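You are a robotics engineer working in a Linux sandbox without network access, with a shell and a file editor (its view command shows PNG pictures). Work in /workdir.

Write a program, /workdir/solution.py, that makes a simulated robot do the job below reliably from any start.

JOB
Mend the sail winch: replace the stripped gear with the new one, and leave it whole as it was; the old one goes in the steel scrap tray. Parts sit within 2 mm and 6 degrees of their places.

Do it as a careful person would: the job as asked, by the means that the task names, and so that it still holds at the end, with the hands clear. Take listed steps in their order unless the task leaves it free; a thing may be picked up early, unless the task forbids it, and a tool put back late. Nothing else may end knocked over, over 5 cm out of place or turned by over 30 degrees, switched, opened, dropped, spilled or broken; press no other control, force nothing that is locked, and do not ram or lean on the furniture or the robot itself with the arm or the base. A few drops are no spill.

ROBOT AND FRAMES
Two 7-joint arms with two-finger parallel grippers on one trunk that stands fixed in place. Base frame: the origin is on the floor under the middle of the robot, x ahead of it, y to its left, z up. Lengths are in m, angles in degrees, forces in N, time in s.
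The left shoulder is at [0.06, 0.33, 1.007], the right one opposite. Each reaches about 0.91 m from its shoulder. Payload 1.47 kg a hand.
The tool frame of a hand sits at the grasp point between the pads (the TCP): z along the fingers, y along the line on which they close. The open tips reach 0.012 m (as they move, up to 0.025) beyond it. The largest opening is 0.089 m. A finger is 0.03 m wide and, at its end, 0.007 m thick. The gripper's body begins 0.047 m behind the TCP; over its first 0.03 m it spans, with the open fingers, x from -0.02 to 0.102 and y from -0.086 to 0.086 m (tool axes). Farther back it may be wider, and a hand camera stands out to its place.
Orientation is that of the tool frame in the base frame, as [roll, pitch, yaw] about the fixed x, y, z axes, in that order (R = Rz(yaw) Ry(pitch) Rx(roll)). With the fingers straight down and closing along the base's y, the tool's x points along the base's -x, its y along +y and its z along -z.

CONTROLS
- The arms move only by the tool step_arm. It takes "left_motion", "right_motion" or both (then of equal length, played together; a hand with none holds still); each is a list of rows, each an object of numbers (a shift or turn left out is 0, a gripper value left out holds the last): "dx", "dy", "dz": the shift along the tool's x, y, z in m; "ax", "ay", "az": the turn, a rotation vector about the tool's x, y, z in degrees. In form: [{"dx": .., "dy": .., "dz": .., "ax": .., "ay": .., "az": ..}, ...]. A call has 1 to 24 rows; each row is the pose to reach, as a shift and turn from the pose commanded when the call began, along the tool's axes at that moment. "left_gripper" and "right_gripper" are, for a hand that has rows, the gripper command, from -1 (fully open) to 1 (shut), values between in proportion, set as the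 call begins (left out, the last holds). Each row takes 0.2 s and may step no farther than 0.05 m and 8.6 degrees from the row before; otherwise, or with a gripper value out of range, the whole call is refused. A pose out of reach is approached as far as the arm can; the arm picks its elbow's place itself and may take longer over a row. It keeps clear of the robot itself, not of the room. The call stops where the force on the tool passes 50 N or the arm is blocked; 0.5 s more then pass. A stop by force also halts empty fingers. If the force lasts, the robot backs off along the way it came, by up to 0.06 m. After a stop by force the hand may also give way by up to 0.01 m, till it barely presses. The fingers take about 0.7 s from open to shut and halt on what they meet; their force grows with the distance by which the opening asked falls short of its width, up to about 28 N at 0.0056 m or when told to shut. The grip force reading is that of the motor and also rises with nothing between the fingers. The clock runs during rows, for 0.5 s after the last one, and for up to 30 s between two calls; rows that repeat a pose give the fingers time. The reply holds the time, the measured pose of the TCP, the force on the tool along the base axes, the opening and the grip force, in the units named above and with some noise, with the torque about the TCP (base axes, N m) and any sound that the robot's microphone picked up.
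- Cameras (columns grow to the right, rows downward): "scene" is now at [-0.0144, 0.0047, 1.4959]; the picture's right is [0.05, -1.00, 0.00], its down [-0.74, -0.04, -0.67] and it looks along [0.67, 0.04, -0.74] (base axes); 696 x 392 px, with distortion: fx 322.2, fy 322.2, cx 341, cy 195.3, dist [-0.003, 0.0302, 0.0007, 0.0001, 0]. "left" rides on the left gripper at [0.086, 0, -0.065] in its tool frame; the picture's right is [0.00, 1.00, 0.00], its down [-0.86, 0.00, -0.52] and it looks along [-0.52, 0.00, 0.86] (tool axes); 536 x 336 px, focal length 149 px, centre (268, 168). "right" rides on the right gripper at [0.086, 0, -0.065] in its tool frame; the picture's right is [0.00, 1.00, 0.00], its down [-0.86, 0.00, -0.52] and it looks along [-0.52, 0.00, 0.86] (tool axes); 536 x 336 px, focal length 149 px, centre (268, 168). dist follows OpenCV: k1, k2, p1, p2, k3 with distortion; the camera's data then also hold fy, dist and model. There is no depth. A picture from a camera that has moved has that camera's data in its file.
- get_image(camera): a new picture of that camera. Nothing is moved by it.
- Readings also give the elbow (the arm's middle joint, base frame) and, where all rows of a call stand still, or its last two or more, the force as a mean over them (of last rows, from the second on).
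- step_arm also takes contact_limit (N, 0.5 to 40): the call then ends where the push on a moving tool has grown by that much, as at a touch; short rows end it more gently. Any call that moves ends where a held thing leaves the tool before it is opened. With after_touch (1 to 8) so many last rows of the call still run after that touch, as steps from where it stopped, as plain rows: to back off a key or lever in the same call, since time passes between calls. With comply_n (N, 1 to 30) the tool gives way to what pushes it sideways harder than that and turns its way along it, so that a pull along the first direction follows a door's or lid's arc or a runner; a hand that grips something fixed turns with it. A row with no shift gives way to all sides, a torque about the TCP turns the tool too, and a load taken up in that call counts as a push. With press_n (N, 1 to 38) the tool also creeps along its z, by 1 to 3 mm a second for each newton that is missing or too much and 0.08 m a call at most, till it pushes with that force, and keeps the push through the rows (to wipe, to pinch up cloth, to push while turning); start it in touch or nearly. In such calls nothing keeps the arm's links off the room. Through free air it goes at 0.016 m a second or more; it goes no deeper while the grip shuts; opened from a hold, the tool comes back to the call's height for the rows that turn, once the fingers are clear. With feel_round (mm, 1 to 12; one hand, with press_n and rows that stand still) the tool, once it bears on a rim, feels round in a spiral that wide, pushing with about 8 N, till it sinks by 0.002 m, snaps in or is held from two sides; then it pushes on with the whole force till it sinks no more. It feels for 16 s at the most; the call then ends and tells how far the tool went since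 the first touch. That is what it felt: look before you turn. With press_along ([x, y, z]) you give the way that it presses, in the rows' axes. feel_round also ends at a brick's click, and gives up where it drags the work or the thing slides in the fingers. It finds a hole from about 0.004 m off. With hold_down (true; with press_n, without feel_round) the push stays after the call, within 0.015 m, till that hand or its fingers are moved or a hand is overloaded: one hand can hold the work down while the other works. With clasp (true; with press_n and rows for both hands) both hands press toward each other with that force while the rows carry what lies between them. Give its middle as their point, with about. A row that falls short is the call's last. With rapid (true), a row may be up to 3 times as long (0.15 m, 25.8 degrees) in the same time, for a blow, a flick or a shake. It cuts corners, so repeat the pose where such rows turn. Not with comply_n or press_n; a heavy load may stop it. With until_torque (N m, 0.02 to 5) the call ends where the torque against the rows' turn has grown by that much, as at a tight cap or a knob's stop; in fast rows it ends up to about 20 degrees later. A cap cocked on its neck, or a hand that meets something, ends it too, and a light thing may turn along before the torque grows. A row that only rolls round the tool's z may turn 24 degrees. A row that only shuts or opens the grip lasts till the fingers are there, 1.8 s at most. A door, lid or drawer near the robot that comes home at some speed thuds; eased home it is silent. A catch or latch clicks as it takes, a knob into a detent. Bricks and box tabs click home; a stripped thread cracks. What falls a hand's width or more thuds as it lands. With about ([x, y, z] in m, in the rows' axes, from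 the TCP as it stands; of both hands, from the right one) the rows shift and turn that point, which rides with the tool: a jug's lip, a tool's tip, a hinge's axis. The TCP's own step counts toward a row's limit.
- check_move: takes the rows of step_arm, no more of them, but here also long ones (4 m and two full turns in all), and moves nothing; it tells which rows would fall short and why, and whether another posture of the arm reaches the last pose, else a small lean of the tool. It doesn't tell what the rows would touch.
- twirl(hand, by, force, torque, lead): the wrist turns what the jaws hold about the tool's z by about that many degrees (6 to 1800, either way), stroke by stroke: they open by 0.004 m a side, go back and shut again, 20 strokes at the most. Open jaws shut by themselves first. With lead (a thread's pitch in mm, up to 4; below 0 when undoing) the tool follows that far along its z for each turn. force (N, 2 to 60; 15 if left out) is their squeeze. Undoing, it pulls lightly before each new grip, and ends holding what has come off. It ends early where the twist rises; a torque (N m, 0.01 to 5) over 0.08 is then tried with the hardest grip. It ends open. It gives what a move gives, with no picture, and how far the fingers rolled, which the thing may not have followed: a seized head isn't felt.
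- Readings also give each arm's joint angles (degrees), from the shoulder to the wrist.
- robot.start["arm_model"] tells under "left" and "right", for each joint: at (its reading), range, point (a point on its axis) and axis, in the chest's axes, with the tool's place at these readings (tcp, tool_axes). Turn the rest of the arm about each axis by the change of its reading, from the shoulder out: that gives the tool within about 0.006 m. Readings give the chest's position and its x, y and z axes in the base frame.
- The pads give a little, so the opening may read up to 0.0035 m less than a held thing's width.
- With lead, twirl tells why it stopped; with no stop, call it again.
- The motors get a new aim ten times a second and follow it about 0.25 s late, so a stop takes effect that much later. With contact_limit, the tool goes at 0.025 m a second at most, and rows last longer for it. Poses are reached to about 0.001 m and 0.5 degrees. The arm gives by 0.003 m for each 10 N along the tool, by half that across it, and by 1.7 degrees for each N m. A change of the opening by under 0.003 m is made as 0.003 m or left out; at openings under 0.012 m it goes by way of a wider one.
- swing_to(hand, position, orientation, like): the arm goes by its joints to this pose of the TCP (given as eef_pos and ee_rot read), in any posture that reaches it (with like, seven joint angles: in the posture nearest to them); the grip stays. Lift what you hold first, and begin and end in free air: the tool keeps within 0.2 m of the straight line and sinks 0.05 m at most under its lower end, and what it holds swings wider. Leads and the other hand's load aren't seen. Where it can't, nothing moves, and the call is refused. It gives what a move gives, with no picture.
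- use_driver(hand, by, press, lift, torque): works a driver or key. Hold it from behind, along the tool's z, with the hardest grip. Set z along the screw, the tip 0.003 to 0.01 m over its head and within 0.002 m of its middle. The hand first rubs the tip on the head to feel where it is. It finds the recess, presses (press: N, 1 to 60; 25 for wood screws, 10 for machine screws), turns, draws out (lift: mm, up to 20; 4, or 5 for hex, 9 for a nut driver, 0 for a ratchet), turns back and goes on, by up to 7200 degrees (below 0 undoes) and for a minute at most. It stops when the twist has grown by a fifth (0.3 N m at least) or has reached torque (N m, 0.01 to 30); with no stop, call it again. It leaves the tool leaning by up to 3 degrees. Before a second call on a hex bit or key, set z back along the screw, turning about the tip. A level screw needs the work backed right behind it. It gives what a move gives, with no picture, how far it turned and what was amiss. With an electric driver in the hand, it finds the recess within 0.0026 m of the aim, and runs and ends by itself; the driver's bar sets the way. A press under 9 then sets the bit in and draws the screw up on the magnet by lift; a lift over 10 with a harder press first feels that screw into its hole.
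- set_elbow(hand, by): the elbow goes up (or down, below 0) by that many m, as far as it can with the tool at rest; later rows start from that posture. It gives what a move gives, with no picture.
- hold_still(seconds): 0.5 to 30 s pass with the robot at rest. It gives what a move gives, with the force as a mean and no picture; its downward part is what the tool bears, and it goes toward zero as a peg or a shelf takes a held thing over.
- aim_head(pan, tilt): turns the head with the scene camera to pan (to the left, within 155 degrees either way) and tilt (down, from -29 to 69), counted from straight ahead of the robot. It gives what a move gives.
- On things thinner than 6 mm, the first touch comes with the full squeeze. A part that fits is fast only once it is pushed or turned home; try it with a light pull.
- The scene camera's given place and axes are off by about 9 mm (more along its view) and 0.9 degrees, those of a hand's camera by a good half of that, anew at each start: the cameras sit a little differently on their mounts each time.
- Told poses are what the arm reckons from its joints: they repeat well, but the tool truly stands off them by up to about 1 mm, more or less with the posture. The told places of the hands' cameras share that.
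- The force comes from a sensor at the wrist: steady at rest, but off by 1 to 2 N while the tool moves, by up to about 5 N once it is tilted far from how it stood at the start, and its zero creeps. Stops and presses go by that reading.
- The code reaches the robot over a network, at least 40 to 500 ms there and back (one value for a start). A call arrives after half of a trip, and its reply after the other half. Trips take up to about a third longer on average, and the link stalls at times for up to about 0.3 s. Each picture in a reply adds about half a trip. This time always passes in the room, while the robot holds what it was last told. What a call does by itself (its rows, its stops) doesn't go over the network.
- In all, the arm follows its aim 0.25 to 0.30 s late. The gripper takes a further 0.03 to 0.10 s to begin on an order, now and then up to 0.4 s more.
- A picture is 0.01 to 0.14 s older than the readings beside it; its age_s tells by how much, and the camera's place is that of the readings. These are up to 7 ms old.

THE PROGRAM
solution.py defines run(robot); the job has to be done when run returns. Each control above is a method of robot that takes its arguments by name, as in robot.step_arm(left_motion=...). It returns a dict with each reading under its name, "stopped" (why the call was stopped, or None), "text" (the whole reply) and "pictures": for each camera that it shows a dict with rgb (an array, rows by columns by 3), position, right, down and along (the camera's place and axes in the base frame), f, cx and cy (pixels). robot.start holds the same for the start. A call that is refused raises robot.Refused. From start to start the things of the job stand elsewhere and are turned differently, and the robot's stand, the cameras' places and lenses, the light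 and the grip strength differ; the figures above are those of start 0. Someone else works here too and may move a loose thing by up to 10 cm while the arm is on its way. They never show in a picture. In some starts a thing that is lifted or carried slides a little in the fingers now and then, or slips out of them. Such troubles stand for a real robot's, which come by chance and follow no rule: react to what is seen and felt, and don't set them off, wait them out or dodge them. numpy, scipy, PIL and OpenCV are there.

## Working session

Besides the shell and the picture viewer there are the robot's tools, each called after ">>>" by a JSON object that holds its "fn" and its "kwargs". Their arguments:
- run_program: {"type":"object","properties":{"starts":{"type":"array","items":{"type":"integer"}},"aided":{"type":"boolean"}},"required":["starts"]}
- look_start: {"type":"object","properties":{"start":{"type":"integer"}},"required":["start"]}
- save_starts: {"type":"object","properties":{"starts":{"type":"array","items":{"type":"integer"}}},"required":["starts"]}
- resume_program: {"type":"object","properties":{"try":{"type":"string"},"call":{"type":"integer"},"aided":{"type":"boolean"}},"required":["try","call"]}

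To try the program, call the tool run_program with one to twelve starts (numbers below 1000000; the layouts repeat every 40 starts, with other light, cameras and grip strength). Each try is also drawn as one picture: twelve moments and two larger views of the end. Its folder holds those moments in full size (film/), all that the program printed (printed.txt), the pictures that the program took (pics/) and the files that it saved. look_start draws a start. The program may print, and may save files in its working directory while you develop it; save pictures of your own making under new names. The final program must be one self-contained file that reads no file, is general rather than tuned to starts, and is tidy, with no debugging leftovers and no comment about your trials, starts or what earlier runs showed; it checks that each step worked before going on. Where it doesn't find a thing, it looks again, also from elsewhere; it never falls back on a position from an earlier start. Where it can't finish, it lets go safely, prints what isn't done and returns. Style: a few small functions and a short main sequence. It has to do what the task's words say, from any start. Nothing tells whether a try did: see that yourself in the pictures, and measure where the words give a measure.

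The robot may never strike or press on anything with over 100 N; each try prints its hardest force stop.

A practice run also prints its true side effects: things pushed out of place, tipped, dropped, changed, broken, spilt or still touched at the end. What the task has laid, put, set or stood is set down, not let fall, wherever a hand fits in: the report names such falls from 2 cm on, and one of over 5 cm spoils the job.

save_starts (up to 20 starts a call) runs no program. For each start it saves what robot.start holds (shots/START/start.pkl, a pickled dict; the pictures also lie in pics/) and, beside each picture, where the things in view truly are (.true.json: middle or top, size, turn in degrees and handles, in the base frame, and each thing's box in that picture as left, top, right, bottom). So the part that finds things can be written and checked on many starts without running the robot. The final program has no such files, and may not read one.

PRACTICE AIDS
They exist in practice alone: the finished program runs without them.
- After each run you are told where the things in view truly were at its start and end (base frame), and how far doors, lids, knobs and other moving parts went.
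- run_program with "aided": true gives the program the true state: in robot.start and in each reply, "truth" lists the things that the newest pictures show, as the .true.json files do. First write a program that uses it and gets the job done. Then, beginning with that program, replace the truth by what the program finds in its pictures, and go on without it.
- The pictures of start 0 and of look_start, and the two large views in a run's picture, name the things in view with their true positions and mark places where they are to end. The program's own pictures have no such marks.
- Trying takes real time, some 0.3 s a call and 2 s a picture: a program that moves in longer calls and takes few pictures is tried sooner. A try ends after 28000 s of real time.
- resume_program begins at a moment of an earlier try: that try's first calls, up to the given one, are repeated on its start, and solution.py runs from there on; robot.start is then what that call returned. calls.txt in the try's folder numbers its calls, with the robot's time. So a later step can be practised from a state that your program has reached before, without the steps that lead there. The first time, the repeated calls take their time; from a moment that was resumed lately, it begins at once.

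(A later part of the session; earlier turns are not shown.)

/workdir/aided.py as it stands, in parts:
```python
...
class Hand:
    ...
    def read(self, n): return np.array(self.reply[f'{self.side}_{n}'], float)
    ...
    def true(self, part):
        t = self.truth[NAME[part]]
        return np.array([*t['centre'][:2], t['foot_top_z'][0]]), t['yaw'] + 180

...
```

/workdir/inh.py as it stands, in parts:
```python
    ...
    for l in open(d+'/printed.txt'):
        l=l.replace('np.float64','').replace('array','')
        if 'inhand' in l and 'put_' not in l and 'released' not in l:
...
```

View /workdir/m.png

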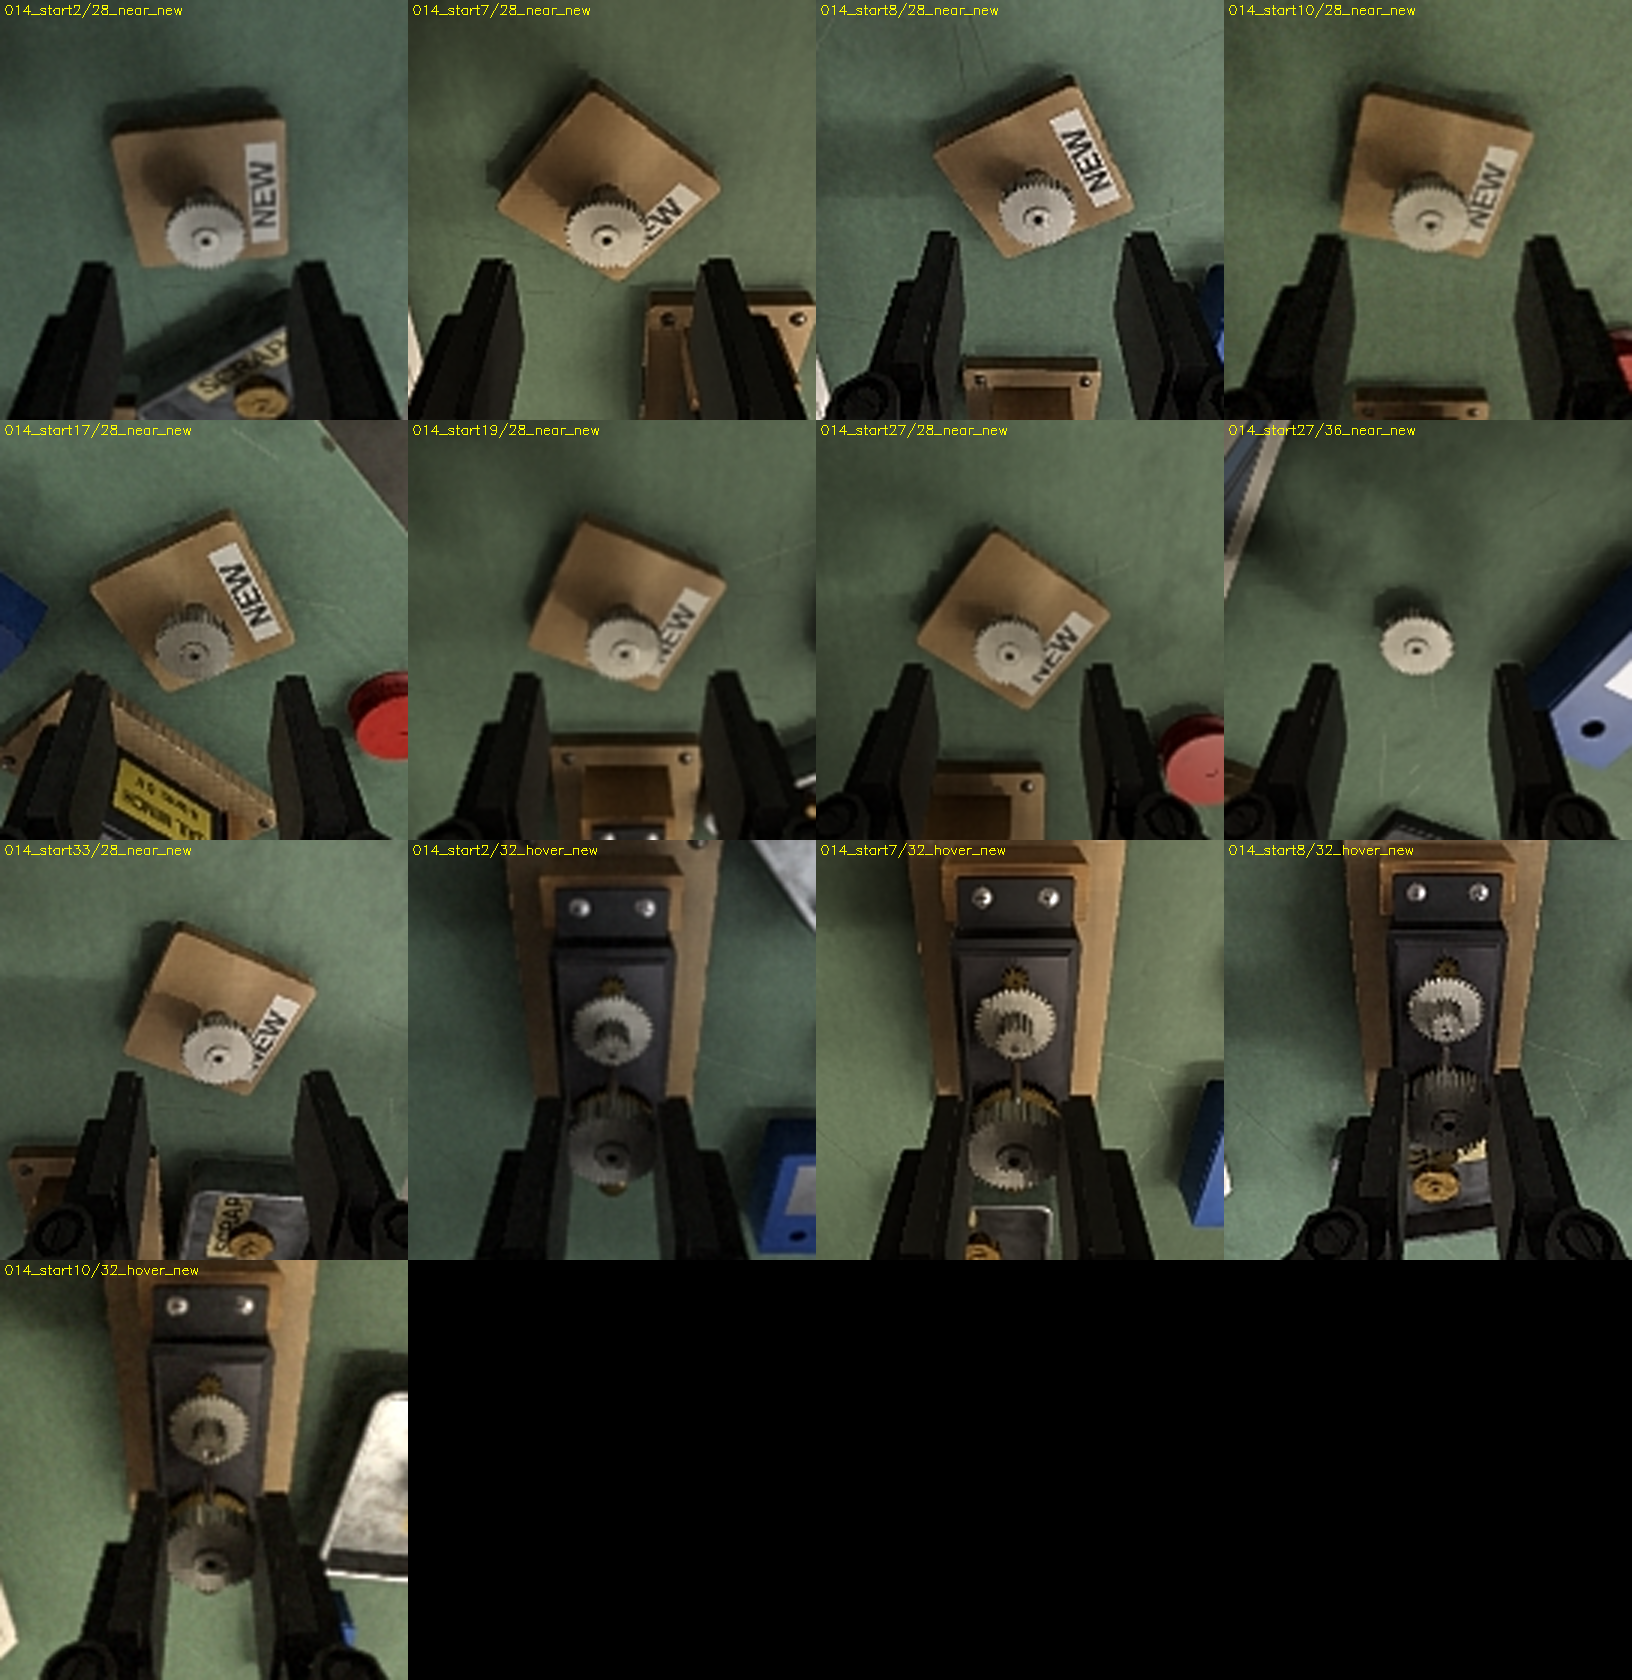

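View /workdir/z.png

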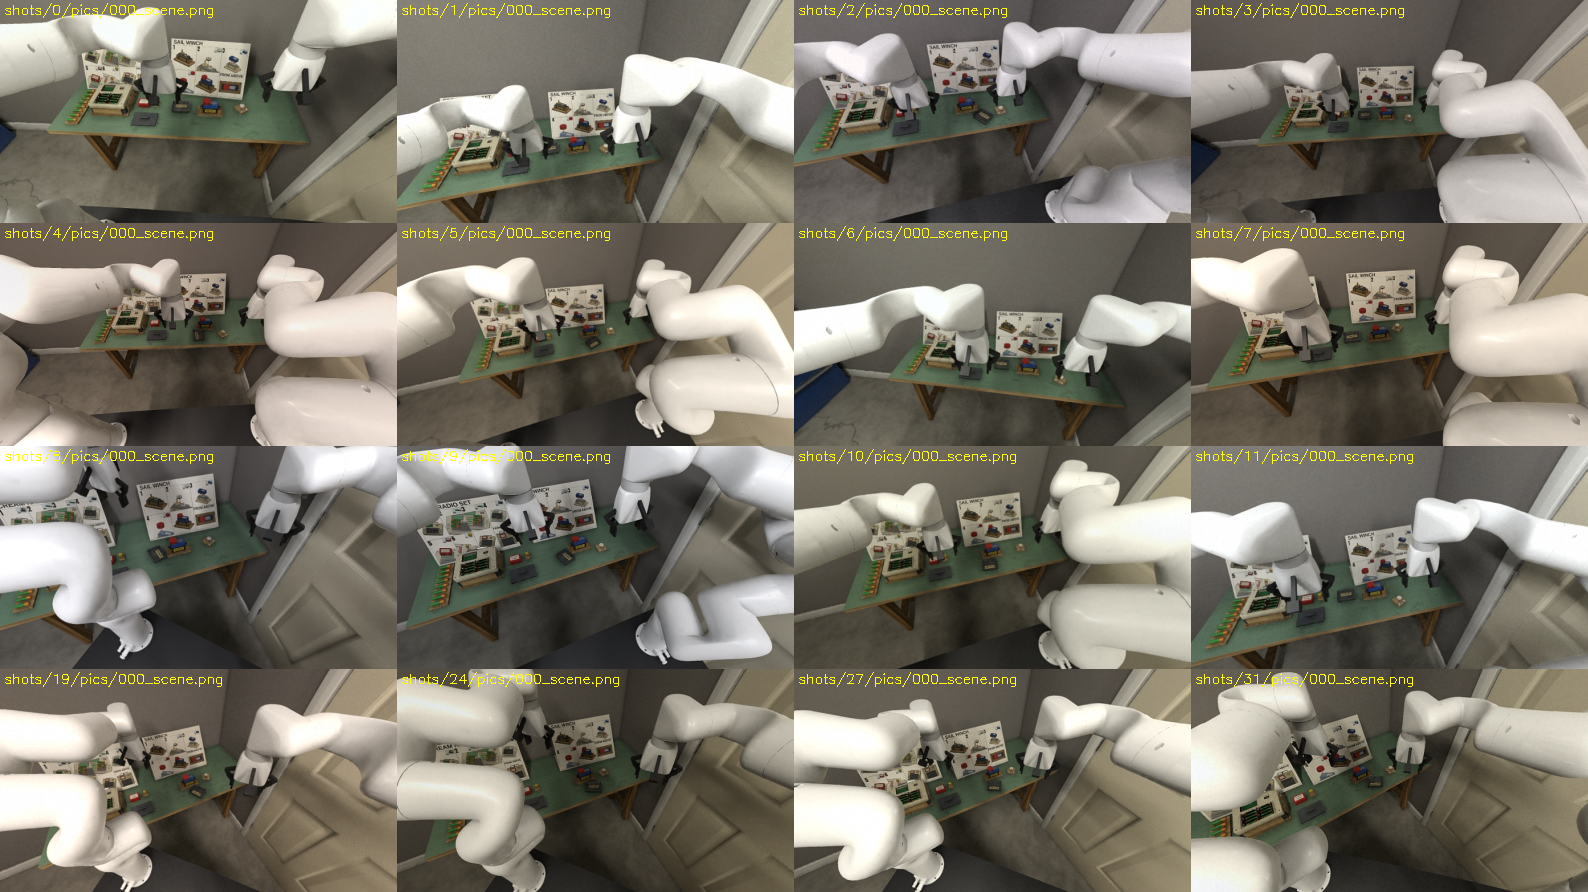

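```bash
cd /workdir && cat > vis.py <<'EOF'
import cv2
import numpy as np
from scipy.ndimage import map_coordinates
from scipy.optimize import least_squares
from scipy.spatial.transform import Rotation as Rot

UP = np.array([0.0, 0.0, 1.0])
def unit(h): return np.array([np.cos(np.radians(h)), np.sin(np.radians(h)), 0.0])
def bearing(v): return np.degrees(np.arctan2(v[1], v[0]))
def wrap(a, p=360): return (a + p / 2) % p - p / 2

def cylinder(r, z0, z1):
    return np.array([r * unit(a) + z * UP for a in range(0, 360, 10) for z in (z0, z1)])
def box(l, w, z0, z1):
    return np.array([(x, y, z) for x in (-l / 2, l / 2) for y in (-w / 2, w / 2) for z in (z0, z1)])
def placed(points, at, yaw):
    return points @ np.array([unit(yaw), unit(yaw + 90), UP]) + at

class View:
    def __init__(self, picture, mount=np.zeros(6)):
        self.rgb = picture['rgb'].astype('f4')
        self.told = np.array([picture[k] for k in ('right', 'down', 'along')]), np.array(picture['position'])
        self.f, self.centre = picture['f'], np.array([picture['cx'], picture['cy']])
        self.correct(mount)
        r, g, b = cv2.split(cv2.GaussianBlur(self.rgb, (0, 0), 0.7))
        total = r + g + b + 30
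        self.tint = dict(red=np.minimum(r - g, r - 2 * g + b) / total, blue=(b - np.maximum(r, g)) / total,
                         green=(g - np.maximum(r, b)) / total)
    def correct(self, mount):
        axes, origin = self.told
        self.axes, self.origin = cv2.Rodrigues(mount[3:])[0] @ axes, origin + mount[:3] @ axes
    def project(self, points):
        p = (points - self.origin) @ self.axes.T
        return p[..., :2] / np.maximum(p[..., 2:], 1e-3) * self.f + self.centre
    def ray(self, px):
        return np.r_[(px - self.centre) / self.f, 1] @ self.axes
    def at_height(self, px, z):
        ray = self.ray(px)
        return self.origin + ray * (z - self.origin[2]) / ray[2]
    def blobs(self, colour, level, least=6):
        n, labels, stats, middles = cv2.connectedComponentsWithStats((self.tint[colour] > level).astype('u1'))
        return [(labels == i, middles[i]) for i in range(1, n) if stats[i, 4] >= least]
EOF
cat > t1.py <<'EOF'
from vis import *
import pickle, json
def grow(m, n): return cv2.dilate(m.astype('u1'), np.ones((2*n+1,)*2,'u1'))>0
for s in range(40):
    st=pickle.load(open(f'shots/{s}/start.pkl','rb'))
    T={t['name']:t for t in json.load(open(f'shots/{s}/pics/000_scene.true.json'))['things'] if 'centre' in t}
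    v=View(st['pictures']['scene'])
    d=v.project(np.array(T['winch drum']['centre'])); c=v.project(np.array(T['gear cover']['centre']))
    out=[]
    for m,mid in v.blobs('red',0.1):
        near=grow(m,3)
        for bm,bmid in v.blobs('blue',0.1,12):
            if (bm&near).any():
                ring=grow(m|bm,12)&~grow(m|bm,2)
                out.append((round((v.tint['green'][ring]>0.025).mean(),2),int(m.sum()),int(bm.sum()),np.round(mid-d,1).tolist(),np.round(bmid-c,1).tolist(), round(m.sum()*((np.array(T['winch drum']['centre'])-v.origin)@v.axes[2]/v.f)**2*1e6),round(bm.sum()*((np.array(T['winch drum']['centre'])-v.origin)@v.axes[2]/v.f)**2*1e6)))
    out.sort(reverse=True)
    print(s,out[0],[float(o[0]) for o in out[1:3]])
EOF
python3 t1.py | sed 's/np.float64//'
```

```text
0 ((0.3), 156, 172, [4.6, -5.2], [5.6, -1.1], 1358, 1498) [0.0]
1 ((0.23), 122, 134, [1.8, -3.0], [2.9, 0.4], 1326, 1456) [0.0]
2 ((0.45), 127, 166, [0.9, -1.4], [3.1, 1.2], 1310, 1712) [0.0]
3 ((0.29), 90, 87, [-2.5, 0.3], [-2.2, 3.3], 1408, 1361) [0.0]
4 ((0.29), 87, 76, [-2.1, -5.0], [-1.4, -1.8], 1385, 1210) [0.0]
5 ((0.22), 80, 68, [-0.1, -0.1], [1.3, 2.2], 1246, 1059) []
6 ((0.29), 123, 144, [-0.0, 6.5], [0.8, 9.9], 1404, 1643) [0.0]
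7 ((0.35), 128, 122, [-2.2, 0.2], [-0.5, 3.7], 1368, 1304) []
8 ((0.29), 160, 181, [-2.1, -5.6], [-0.1, -1.9], 1370, 1550) [0.0]
9 ((0.43), 131, 160, [1.9, -5.4], [3.8, -2.4], 1370, 1674) [0.0]
10 ((0.31), 111, 100, [-0.0, 1.1], [1.5, 4.0], 1367, 1231) []
11 ((0.28), 144, 181, [-3.2, 1.2], [-1.1, 4.3], 1407, 1768) [0.0]
12 ((0.33), 138, 171, [-0.1, 0.0], [2.6, 2.1], 1487, 1842) [0.0]
13 ((0.39), 114, 129, [-4.7, 1.2], [-2.9, 4.3], 1388, 1571) [0.0]
14 ((0.21), 85, 75, [-3.9, -1.8], [-3.1, 0.7], 1435, 1267) []
15 ((0.37), 88, 91, [-2.5, -0.4], [-0.8, 1.9], 1359, 1405) [0.0]
16 ((0.36), 105, 110, [-2.2, 3.8], [-1.0, 6.9], 1334, 1397) [0.0]
17 ((0.12), 143, 127, [-1.5, 1.5], [-0.3, 5.0], 1584, 1407) []
18 ((0.32), 124, 118, [-4.5, -2.6], [-3.5, 0.6], 1365, 1299) [0.0]
19 ((0.41), 99, 83, [-2.2, 5.4], [-0.0, 7.5], 1460, 1224) []
20 ((0.31), 126, 120, [0.4, -4.6], [1.5, -1.2], 1349, 1285) []
21 ((0.3), 160, 194, [0.2, -2.9], [2.6, 0.5], 1318, 1598) [0.0]
22 ((0.32), 89, 99, [1.0, -0.5], [1.8, 2.4], 1295, 1441) [0.0]
23 ((0.19), 131, 128, [-2.7, -1.1], [-1.8, 2.5], 1458, 1424) [0.0]
24 ((0.35), 111, 99, [-1.8, -0.1], [-0.2, 2.9], 1350, 1204) []
25 ((0.49), 107, 124, [0.4, 3.3], [1.7, 6.0], 1257, 1457) [0.0]
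26 ((0.34), 91, 92, [-2.2, -6.2], [-0.9, -3.3], 1344, 1359) [0.0]
27 ((0.28), 92, 83, [0.4, 2.3], [1.7, 4.6], 1348, 1217) []
28 ((0.27), 84, 75, [0.6, 1.6], [1.9, 3.7], 1388, 1239) []
29 ((0.36), 138, 178, [3.2, -3.6], [4.4, 0.0], 1261, 1626) [0.0]
30 ((0.34), 91, 84, [-0.1, 0.5], [1.3, 3.5], 1491, 1377) []
31 ((0.32), 122, 111, [1.5, -2.4], [3.9, 0.7], 1459, 1328) []
32 ((0.24), 136, 140, [0.6, -6.8], [1.9, -3.2], 1343, 1383) [0.0]
33 ((0.24), 92, 84, [4.5, 1.2], [6.4, 3.0], 1449, 1323) [0.0]
34 ((0.21), 133, 177, [1.7, -1.3], [3.9, 1.9], 1257, 1673) [0.0]
35 ((0.36), 142, 143, [1.0, 0.5], [1.7, 4.2], 1383, 1393) [0.0]
36 ((0.42), 131, 144, [1.3, -2.7], [2.4, 0.9], 1267, 1393) [0.0]
37 ((0.38), 104, 121, [-1.4, 2.9], [-0.3, 6.2], 1348, 1568) [0.0]
38 ((0.4), 119, 141, [-2.0, -1.6], [-0.8, 1.5], 1313, 1556) [0.0]
39 ((0.32), 130, 131, [3.1, -0.6], [4.6, 2.5], 1492, 1503) [0.0]
```

```bash
cd /workdir && cat >> vis.py <<'EOF'
    def outline(self, mask):
        """Points on the convex parts of a blob's edge, half way between the colours inside and outside."""
        edge = max(cv2.findContours(mask.astype('u1'), cv2.RETR_EXTERNAL, cv2.CHAIN_APPROX_NONE)[0], key=len)[:, 0].astype(float)
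        edge = edge[gap(edge, edge) > -1.2]
        gy, gx = np.gradient(cv2.GaussianBlur(mask.astype('f4'), (0, 0), 1.5))
        out = -np.c_[gx[edge[:, 1].astype(int), edge[:, 0].astype(int)], gy[edge[:, 1].astype(int), edge[:, 0].astype(int)]]
        out /= np.linalg.norm(out, axis=1, keepdims=True) + 1e-9
        line = edge[:, None] + out[:, None] * np.linspace(-2, 2.5, 10)[:, None]
        colour = np.stack([map_coordinates(c, line.T[::-1], order=1, mode='nearest').T for c in cv2.split(self.rgb)], -1)
        colour -= colour[:, -1:]
        step = colour[:, :1]
        share = np.clip((colour * step).sum(-1) / ((step * step).sum(-1) + 1e-6), 0, 1)
        return edge + out * (0.5 * share.sum(1, keepdims=True) - 2.25)

def gap(px, corners):
    """How far pixels lie outside the convex hull of the corners."""
    hull = corners[cv2.convexHull(corners.astype('f4'), returnPoints=False)[:, 0]]
    along = np.roll(hull, -1, 0) - hull
    out = along[:, ::-1] * [1, -1] / (np.linalg.norm(along, axis=1, keepdims=True) + 1e-9)
    return (px @ out.T - (hull * out).sum(1)).max(1)
EOF
cat > data.py <<'EOF'
import pickle, glob, numpy as np
RUNS=['runs/013_start1']+[f'runs/014_start{s}' for s in (2,7,8,27,10,17,19,33)]
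def load(run,pat): return [dict(pickle.load(open(f,'rb')),file=f) for f in sorted(glob.glob(f'{run}/{pat}.pkl'))]
NAME = dict(drum='winch drum', cover='gear cover', old='stripped gear', new='new gear', tray='steel scrap tray', peg='peg block')
def true(p,part):
    t=p['truth'].get(NAME[part])
    return t and (np.array([*t['centre'][:2], t['foot_top_z'][0]]), t['yaw']+180)
EOF
cat > t2.py <<'EOF'
from vis import *
from data import *
np.set_printoptions(precision=2,suppress=True,linewidth=200)
def near(v,col,P,level=0.08):
    px=v.project(P)
    bl=v.blobs(col,level,30)
    m=min(bl,key=lambda b:np.linalg.norm(b[1]-px)-np.sqrt(b[0].sum())/2)[0]
    return v.outline(m)
ims=[]
for run in RUNS:
    ps=load(run,'0[1-6]*')
    at,yaw=true(ps[2],'cover'); at=at-0.046*UP
    vs=[View(p) for p in ps]
    obs=[(v,near(v,'red',at+0.021*unit(yaw)+0.08*UP),near(v,'blue',at-0.01*unit(yaw)+0.06*UP)) for v in vs]
    def shapes(x):
        d=x[10:]/1000 if len(x)>10 else np.zeros(7)
        return (cylinder(0.019+d[0],0.071+d[1],0.0855)+[0.021+d[2],0,0], box(0.074+d[3],0.036+d[4],0.046+d[5],0.07+d[6]))
    def res(x):
        r=[]
        for v,a,b in obs:
            v.correct(np.r_[x[4:7]/1000,np.radians(x[7:10])])
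            for o,sh in zip((a,b),shapes(x)): r.append(gap(o,v.project(placed(sh,at+x[:3]/1000,yaw+x[3]))))
        return np.concatenate(r+[x[4:7]/10,x[7:10]/2])
    for n in (10,17):
        s=least_squares(res,np.zeros(n),loss='soft_l1',f_scale=0.3,diff_step=None,x_scale=1.0,jac=lambda x:np.array([(res(x+0.02*e)-res(x-0.02*e))/0.04 for e in np.eye(len(x))]).T)
        print(run[-7:],s.x[:4],s.x[4:7],s.x[7:10],s.x[10:],'rms %.2f'%np.median(abs(res(s.x))))
    row=[]
    for v,a,b in obs:
        c=v.project(at+0.06*UP).astype(int);K=4
        im=cv2.resize(v.rgb[:,:,::-1].astype('u1'),None,fx=K,fy=K,interpolation=cv2.INTER_CUBIC)
        for sh in shapes(s.x): cv2.polylines(im,[cv2.convexHull(((v.project(placed(sh,at+s.x[:3]/1000,yaw+s.x[3]))+.5)*K-.5).round().astype('i4'))],True,(255,255,255))
        for q in np.r_[a,b]: cv2.circle(im,tuple(((q+.5)*K-.5).round().astype(int).tolist()),1,(0,255,255),-1)
        row.append(im[(c[1]-50)*K:(c[1]+50)*K,(c[0]-50)*K:(c[0]+50)*K])
    ims.append(np.hstack(row[1:5]))
cv2.imwrite('m.png',np.vstack(ims[1:5]))
EOF
time python3 t2.py
```

```text
_start1 [-0.57 -0.28 43.08 -0.37] [  2.41  22.94 -26.68] [-0.67 -0.28 -0.26] [] rms 0.36
_start1 [-0.54 -0.88 77.46 -0.59] [  2.91  38.5  -57.91] [-0.05 -0.03 -0.29] [ 0.3  -2.3   0.97  0.37 -0.22 -2.11 -0.87] rms 0.26
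_start2 [-0.36 -0.02 11.09 -0.35] [ 1.51  2.93 -3.77] [-0.71  0.47 -0.59] [] rms 0.27
_start2 [-0.37 -0.33 23.25 -0.47] [  1.95   7.73 -14.83] [-0.31  0.65 -0.6 ] [ 0.15 -1.4   0.4  -0.64 -0.5  -1.83 -0.07] rms 0.26
_start7 [-0.75 -0.26 72.   -0.8 ] [  2.99  35.67 -52.97] [-0.64  0.32 -0.62] [] rms 0.30
_start7 [-0.76 -0.79 85.31 -1.  ] [  3.45  41.53 -64.72] [-0.41  0.5  -0.63] [ 0.12 -1.48  0.6  -0.51 -0.13 -1.17 -1.44] rms 0.24
_start8 [-0.9   0.25  0.09  0.16] [-4.96  1.4  -2.25] [0.33 0.2  0.33] [] rms 0.26
_start8 [-0.62 -0.02 -0.79  0.09] [-5.01  0.19 -1.57] [0.51 0.18 0.28] [ 0.12 -1.25  0.39 -0.74 -0.33 -0.83 -0.58] rms 0.19
start27 [-0.48 -0.38 -3.99  0.52] [ 4.2  -2.38 -9.18] [-0.9  0.2  0.2] [] rms 0.22
start27 [-0.16 -0.71 -5.39  0.38] [ 4.3  -3.74 -8.02] [-0.71  0.24  0.1 ] [ 0.13 -0.52  0.52 -1.19 -0.68 -0.75  0.3 ] rms 0.24
start10 [-0.05  0.29  7.16 -0.17] [-0.49  4.49 -0.91] [0.4  0.55 0.18] [] rms 0.31
start10 [-0.02 -0.02  6.02 -0.23] [-0.28  2.39 -1.14] [0.85 0.65 0.27] [ 0.39 -0.92  0.42 -0.36 -0.52 -1.52 -0.06] rms 0.27
start17 [ 0.07  0.06  0.43 -0.41] [ 2.65 -2.92 -0.08] [-0.38 -0.3   0.19] [] rms 0.27
start17 [ 0.07 -0.32  0.56 -0.48] [ 2.89 -3.86 -0.22] [-0.15 -0.2   0.22] [ 0.01 -1.51  0.45 -0.61 -0.35 -1.27 -1.02] rms 0.21
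start19 [ 0.12  0.91 -5.13  0.61] [-3.97 -3.78  0.71] [-0.98 -0.39 -0.01] [] rms 0.27
start19 [ 0.38  0.58 -1.46  0.44] [-3.63 -2.48 -1.82] [-0.82 -0.27 -0.15] [-0.06 -1.24  0.4  -1.4  -0.68 -0.79 -0.07] rms 0.24
start33 [-0.05 -0.24  1.85 -0.33] [-4.96  1.54 -9.1 ] [ 0.24 -0.25 -0.85] [] rms 0.26
start33 [-0.06 -0.42  5.39 -0.38] [ -4.72   2.22 -12.51] [ 0.52 -0.15 -0.83] [ 0.08 -1.26  0.26 -0.44 -0.55 -1.64 -0.06] rms 0.24
real	0m23.491s
user	0m42.937s
sys	0m0.263s
```

View /workdir/m.png

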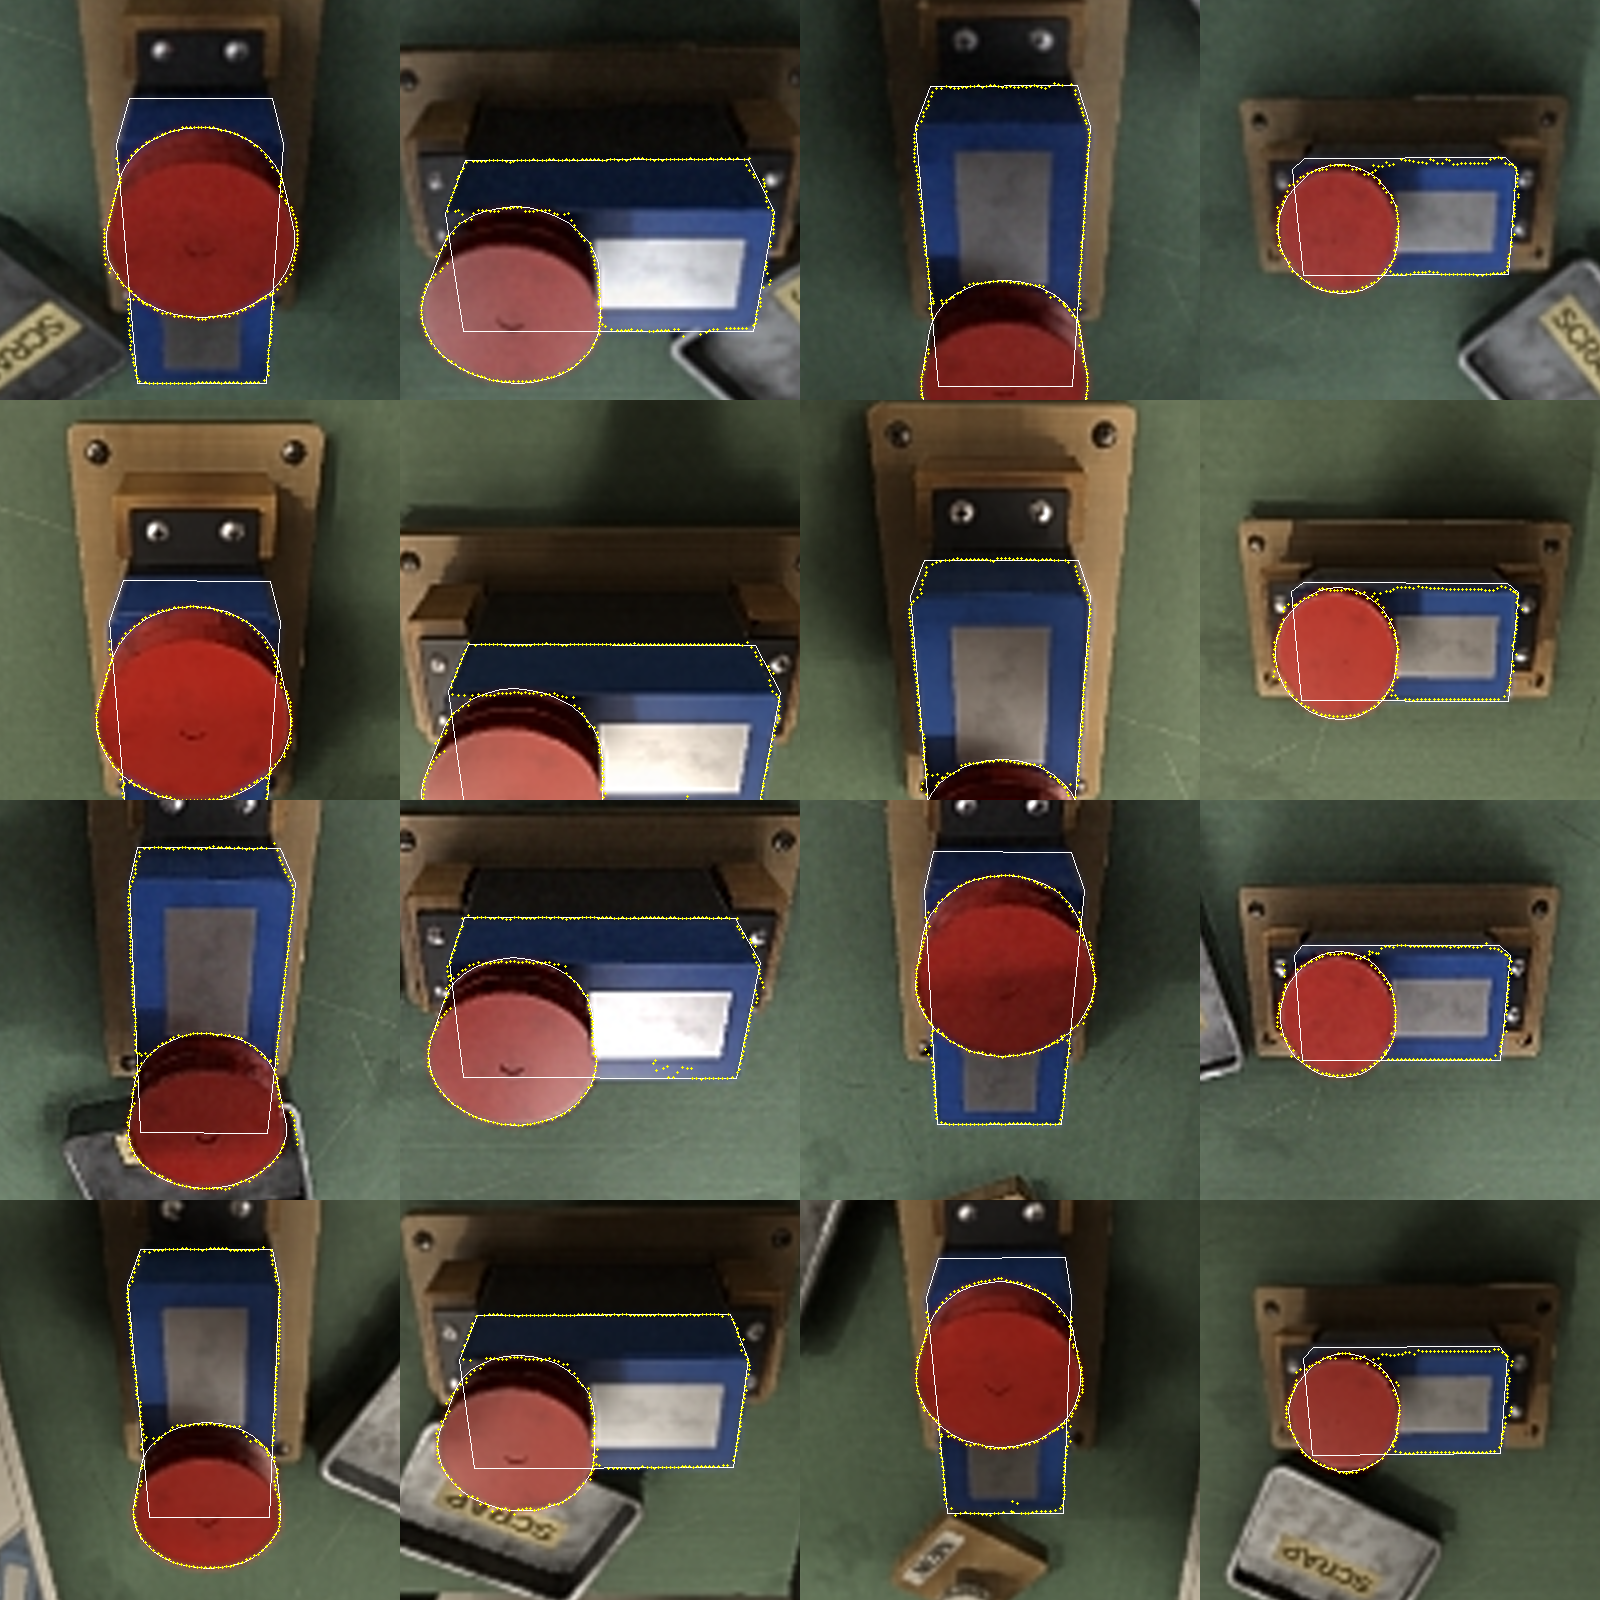

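```bash
cd /workdir && cat > cal.py <<'EOF'
from vis import *
from data import *
import re
def near(v,col,P,level=0.08):
    px=v.project(P)
    bl=v.blobs(col,level,30)
    m=min(bl,key=lambda b:np.linalg.norm(b[1]-px)-np.sqrt(b[0].sum())/2)[0]
    return v.outline(m)
if __name__=='__main__':
  np.set_printoptions(precision=2,suppress=True,linewidth=200)
  M={}
  for run in RUNS:
    ps=load(run,'0[1-6]*')
    at,yaw=true(ps[2],'cover'); at=at-0.046*UP
    z=float(re.search(r'drum top: t=\S+ p=\[\s*\S+\s+\S+\s+([0-9.]+)',open(run+'/printed.txt').read()).group(1))
    at[2]=z-0.0255-0.0855
    vs=[View(p) for p in ps]
    obs=[(v,near(v,'red',at+0.021*unit(yaw)+0.08*UP),near(v,'blue',at-0.01*unit(yaw)+0.06*UP)) for v in vs]
    def shapes(x):
        d=x[10:]/1000 if len(x)>10 else np.zeros(7)
        return (cylinder(0.019+d[0],0.0705+d[1],0.0855)+[0.021+d[2],0,0], box(0.074+d[3],0.036+d[4],0.0455+d[5],0.0695+d[6]))
    def res(x):
        r=[]
        for v,a,b in obs:
            v.correct(np.r_[x[4:7]/1000,np.radians(x[7:10])])
            for o,sh in zip((a,b),shapes(x)): r.append(gap(o,v.project(placed(sh,at+x[:3]/1000,yaw+x[3]))))
        return np.concatenate(r+[x[4:7]/10,x[7:10]/2,[x[2]*100]])
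    for n in (17,10):
        s=least_squares(res,np.zeros(n),loss='cauchy',f_scale=0.4,jac=lambda x:np.array([(res(x+0.02*e)-res(x-0.02*e))/0.04 for e in np.eye(len(x))]).T)
        print(run[-7:],round(at[2],4),s.x[:4],s.x[4:7],s.x[7:10],s.x[10:],'rms %.2f'%np.median(abs(res(s.x))))
    M[run]=dict(mount=np.r_[s.x[4:7]/1000,np.radians(s.x[7:10])],at=at+s.x[:3]/1000,axis=yaw+s.x[3])
  pickle.dump(M,open('mounts.pkl','wb'))
EOF
OMP_NUM_THREADS=1 python3 cal.py
cat > t3.py <<'EOF'
from vis import *
from data import *
M=pickle.load(open('mounts.pkl','rb'))
def rect(v,at,yaw,half,cell):
    U,V=np.meshgrid(np.arange(-half[0],half[0],cell),-np.arange(-half[1],half[1],cell))
    px=v.project(at+U[...,None]*unit(yaw)+V[...,None]*unit(yaw+90)).astype('f4')
    return cv2.remap(v.rgb,px[...,0],px[...,1],cv2.INTER_CUBIC).clip(0,255)[:,:,::-1].astype('u1')
rows=[]
for run in RUNS:
    ov=load(run,'*overview'); t,yaw=true(ov[0],'tray'); g,_=true(ov[0],'new')
    ps=[ov[0],ov[2]]+load(run,'*carry_old')+load(run,'*low_old')+[ov[3]]
    r=[rect(View(p,M[run]['mount']),t+0.004*UP,yaw,(.08,.06),.0007) for p in ps]
    r+=[rect(View(p,M[run]['mount']),g+0.012*UP,0,(.06,.06),.0007) for p in [ov[0],ov[3]]+load(run,'*far_new')[:1]]
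    rows.append(np.hstack(r))
cv2.imwrite('m.png',np.vstack(rows))
EOF
python3 t3.py
```

```text
_start1 0.7401 [-0.66 -0.24  0.   -0.09] [ 2.76 -1.11  9.31] [-0.12 -0.19  0.16] [ 0.17 -1.57  0.26  1.02 -0.31 -0.66 -0.32] rms 0.25
_start1 0.7401 [-0.63 -0.27  0.   -0.11] [ 2.5   0.15 10.25] [-0.51 -0.3   0.05] [] rms 0.32
_start2 0.7399 [-0.37 -0.39  0.   -0.19] [ 1.55 -4.59  5.35] [-0.2   0.49 -0.38] [ 0.11 -1.    0.43 -0.54 -0.37 -0.97  0.36] rms 0.25
_start2 0.7399 [-0.39 -0.07  0.   -0.22] [ 1.49 -3.2   5.98] [-0.63  0.45 -0.45] [] rms 0.24
_start7 0.7396 [-0.83 -0.77  0.   -0.7 ] [ 3.   -3.04  8.03] [-0.27  0.33 -0.45] [ 0.26 -1.04  0.91 -0.1   0.37 -0.13 -1.14] rms 0.25
_start7 0.7396 [-0.85 -0.1   0.   -0.68] [ 2.73 -1.64  9.16] [-0.7   0.23 -0.56] [] rms 0.28
_start8 0.7397 [-0.57 -0.04  0.    0.11] [-5.    0.51 -1.78] [0.48 0.18 0.33] [ 0.04 -0.88  0.43 -0.81 -0.21 -0.15 -0.24] rms 0.17
_start8 0.7397 [-0.87  0.23  0.    0.21] [-5.05  0.98 -1.82] [0.36 0.16 0.39] [] rms 0.21
start27 0.7399 [-0.17 -0.73  0.    0.34] [  4.44  -1.51 -12.43] [-0.53  0.28  0.03] [ 0.1  -0.02  0.52 -1.14 -0.51 -0.05  0.75] rms 0.20
start27 0.7399 [-0.46 -0.45 -0.    0.4 ] [  4.35  -1.34 -12.43] [-0.63  0.24  0.08] [] rms 0.21
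start10 0.7411 [-0.02 -0.07  0.   -0.17] [-0.39 -0.08  3.38] [0.84 0.61 0.25] [ 0.33 -0.34  0.43 -0.37 -0.47 -0.78  0.51] rms 0.25
start10 0.7411 [-0.05  0.21  0.   -0.17] [-0.36  1.08  4.49] [0.45 0.59 0.17] [] rms 0.27
start17 0.7401 [ 0.1  -0.31 -0.   -0.23] [ 2.51 -4.54  0.45] [ 0.04 -0.34  0.4 ] [-0.03 -1.02  0.44 -0.65 -0.3  -0.45 -0.43] rms 0.20
start17 0.7401 [ 0.06  0.07  0.   -0.37] [ 2.7  -3.47  0.33] [-0.29 -0.28  0.27] [] rms 0.22
start19 0.74 [ 0.37  0.58 -0.    0.51] [-3.54 -1.9  -2.83] [-0.74 -0.24 -0.13] [-0.13 -0.77  0.39 -1.46 -0.58 -0.12  0.48] rms 0.22
start19 0.74 [ 0.15  0.85 -0.    0.62] [-4.   -1.69 -3.56] [-0.84 -0.4  -0.01] [] rms 0.24
start33 0.74 [-0.08 -0.39  0.   -0.31] [-4.8  -0.4  -7.53] [ 0.49 -0.19 -0.76] [ 0.01 -0.67  0.18 -0.55 -0.54 -0.97  0.49] rms 0.23
start33 0.74 [-0.07 -0.27  0.   -0.28] [-4.91  0.28 -7.46] [ 0.3  -0.23 -0.77] [] rms 0.23
```

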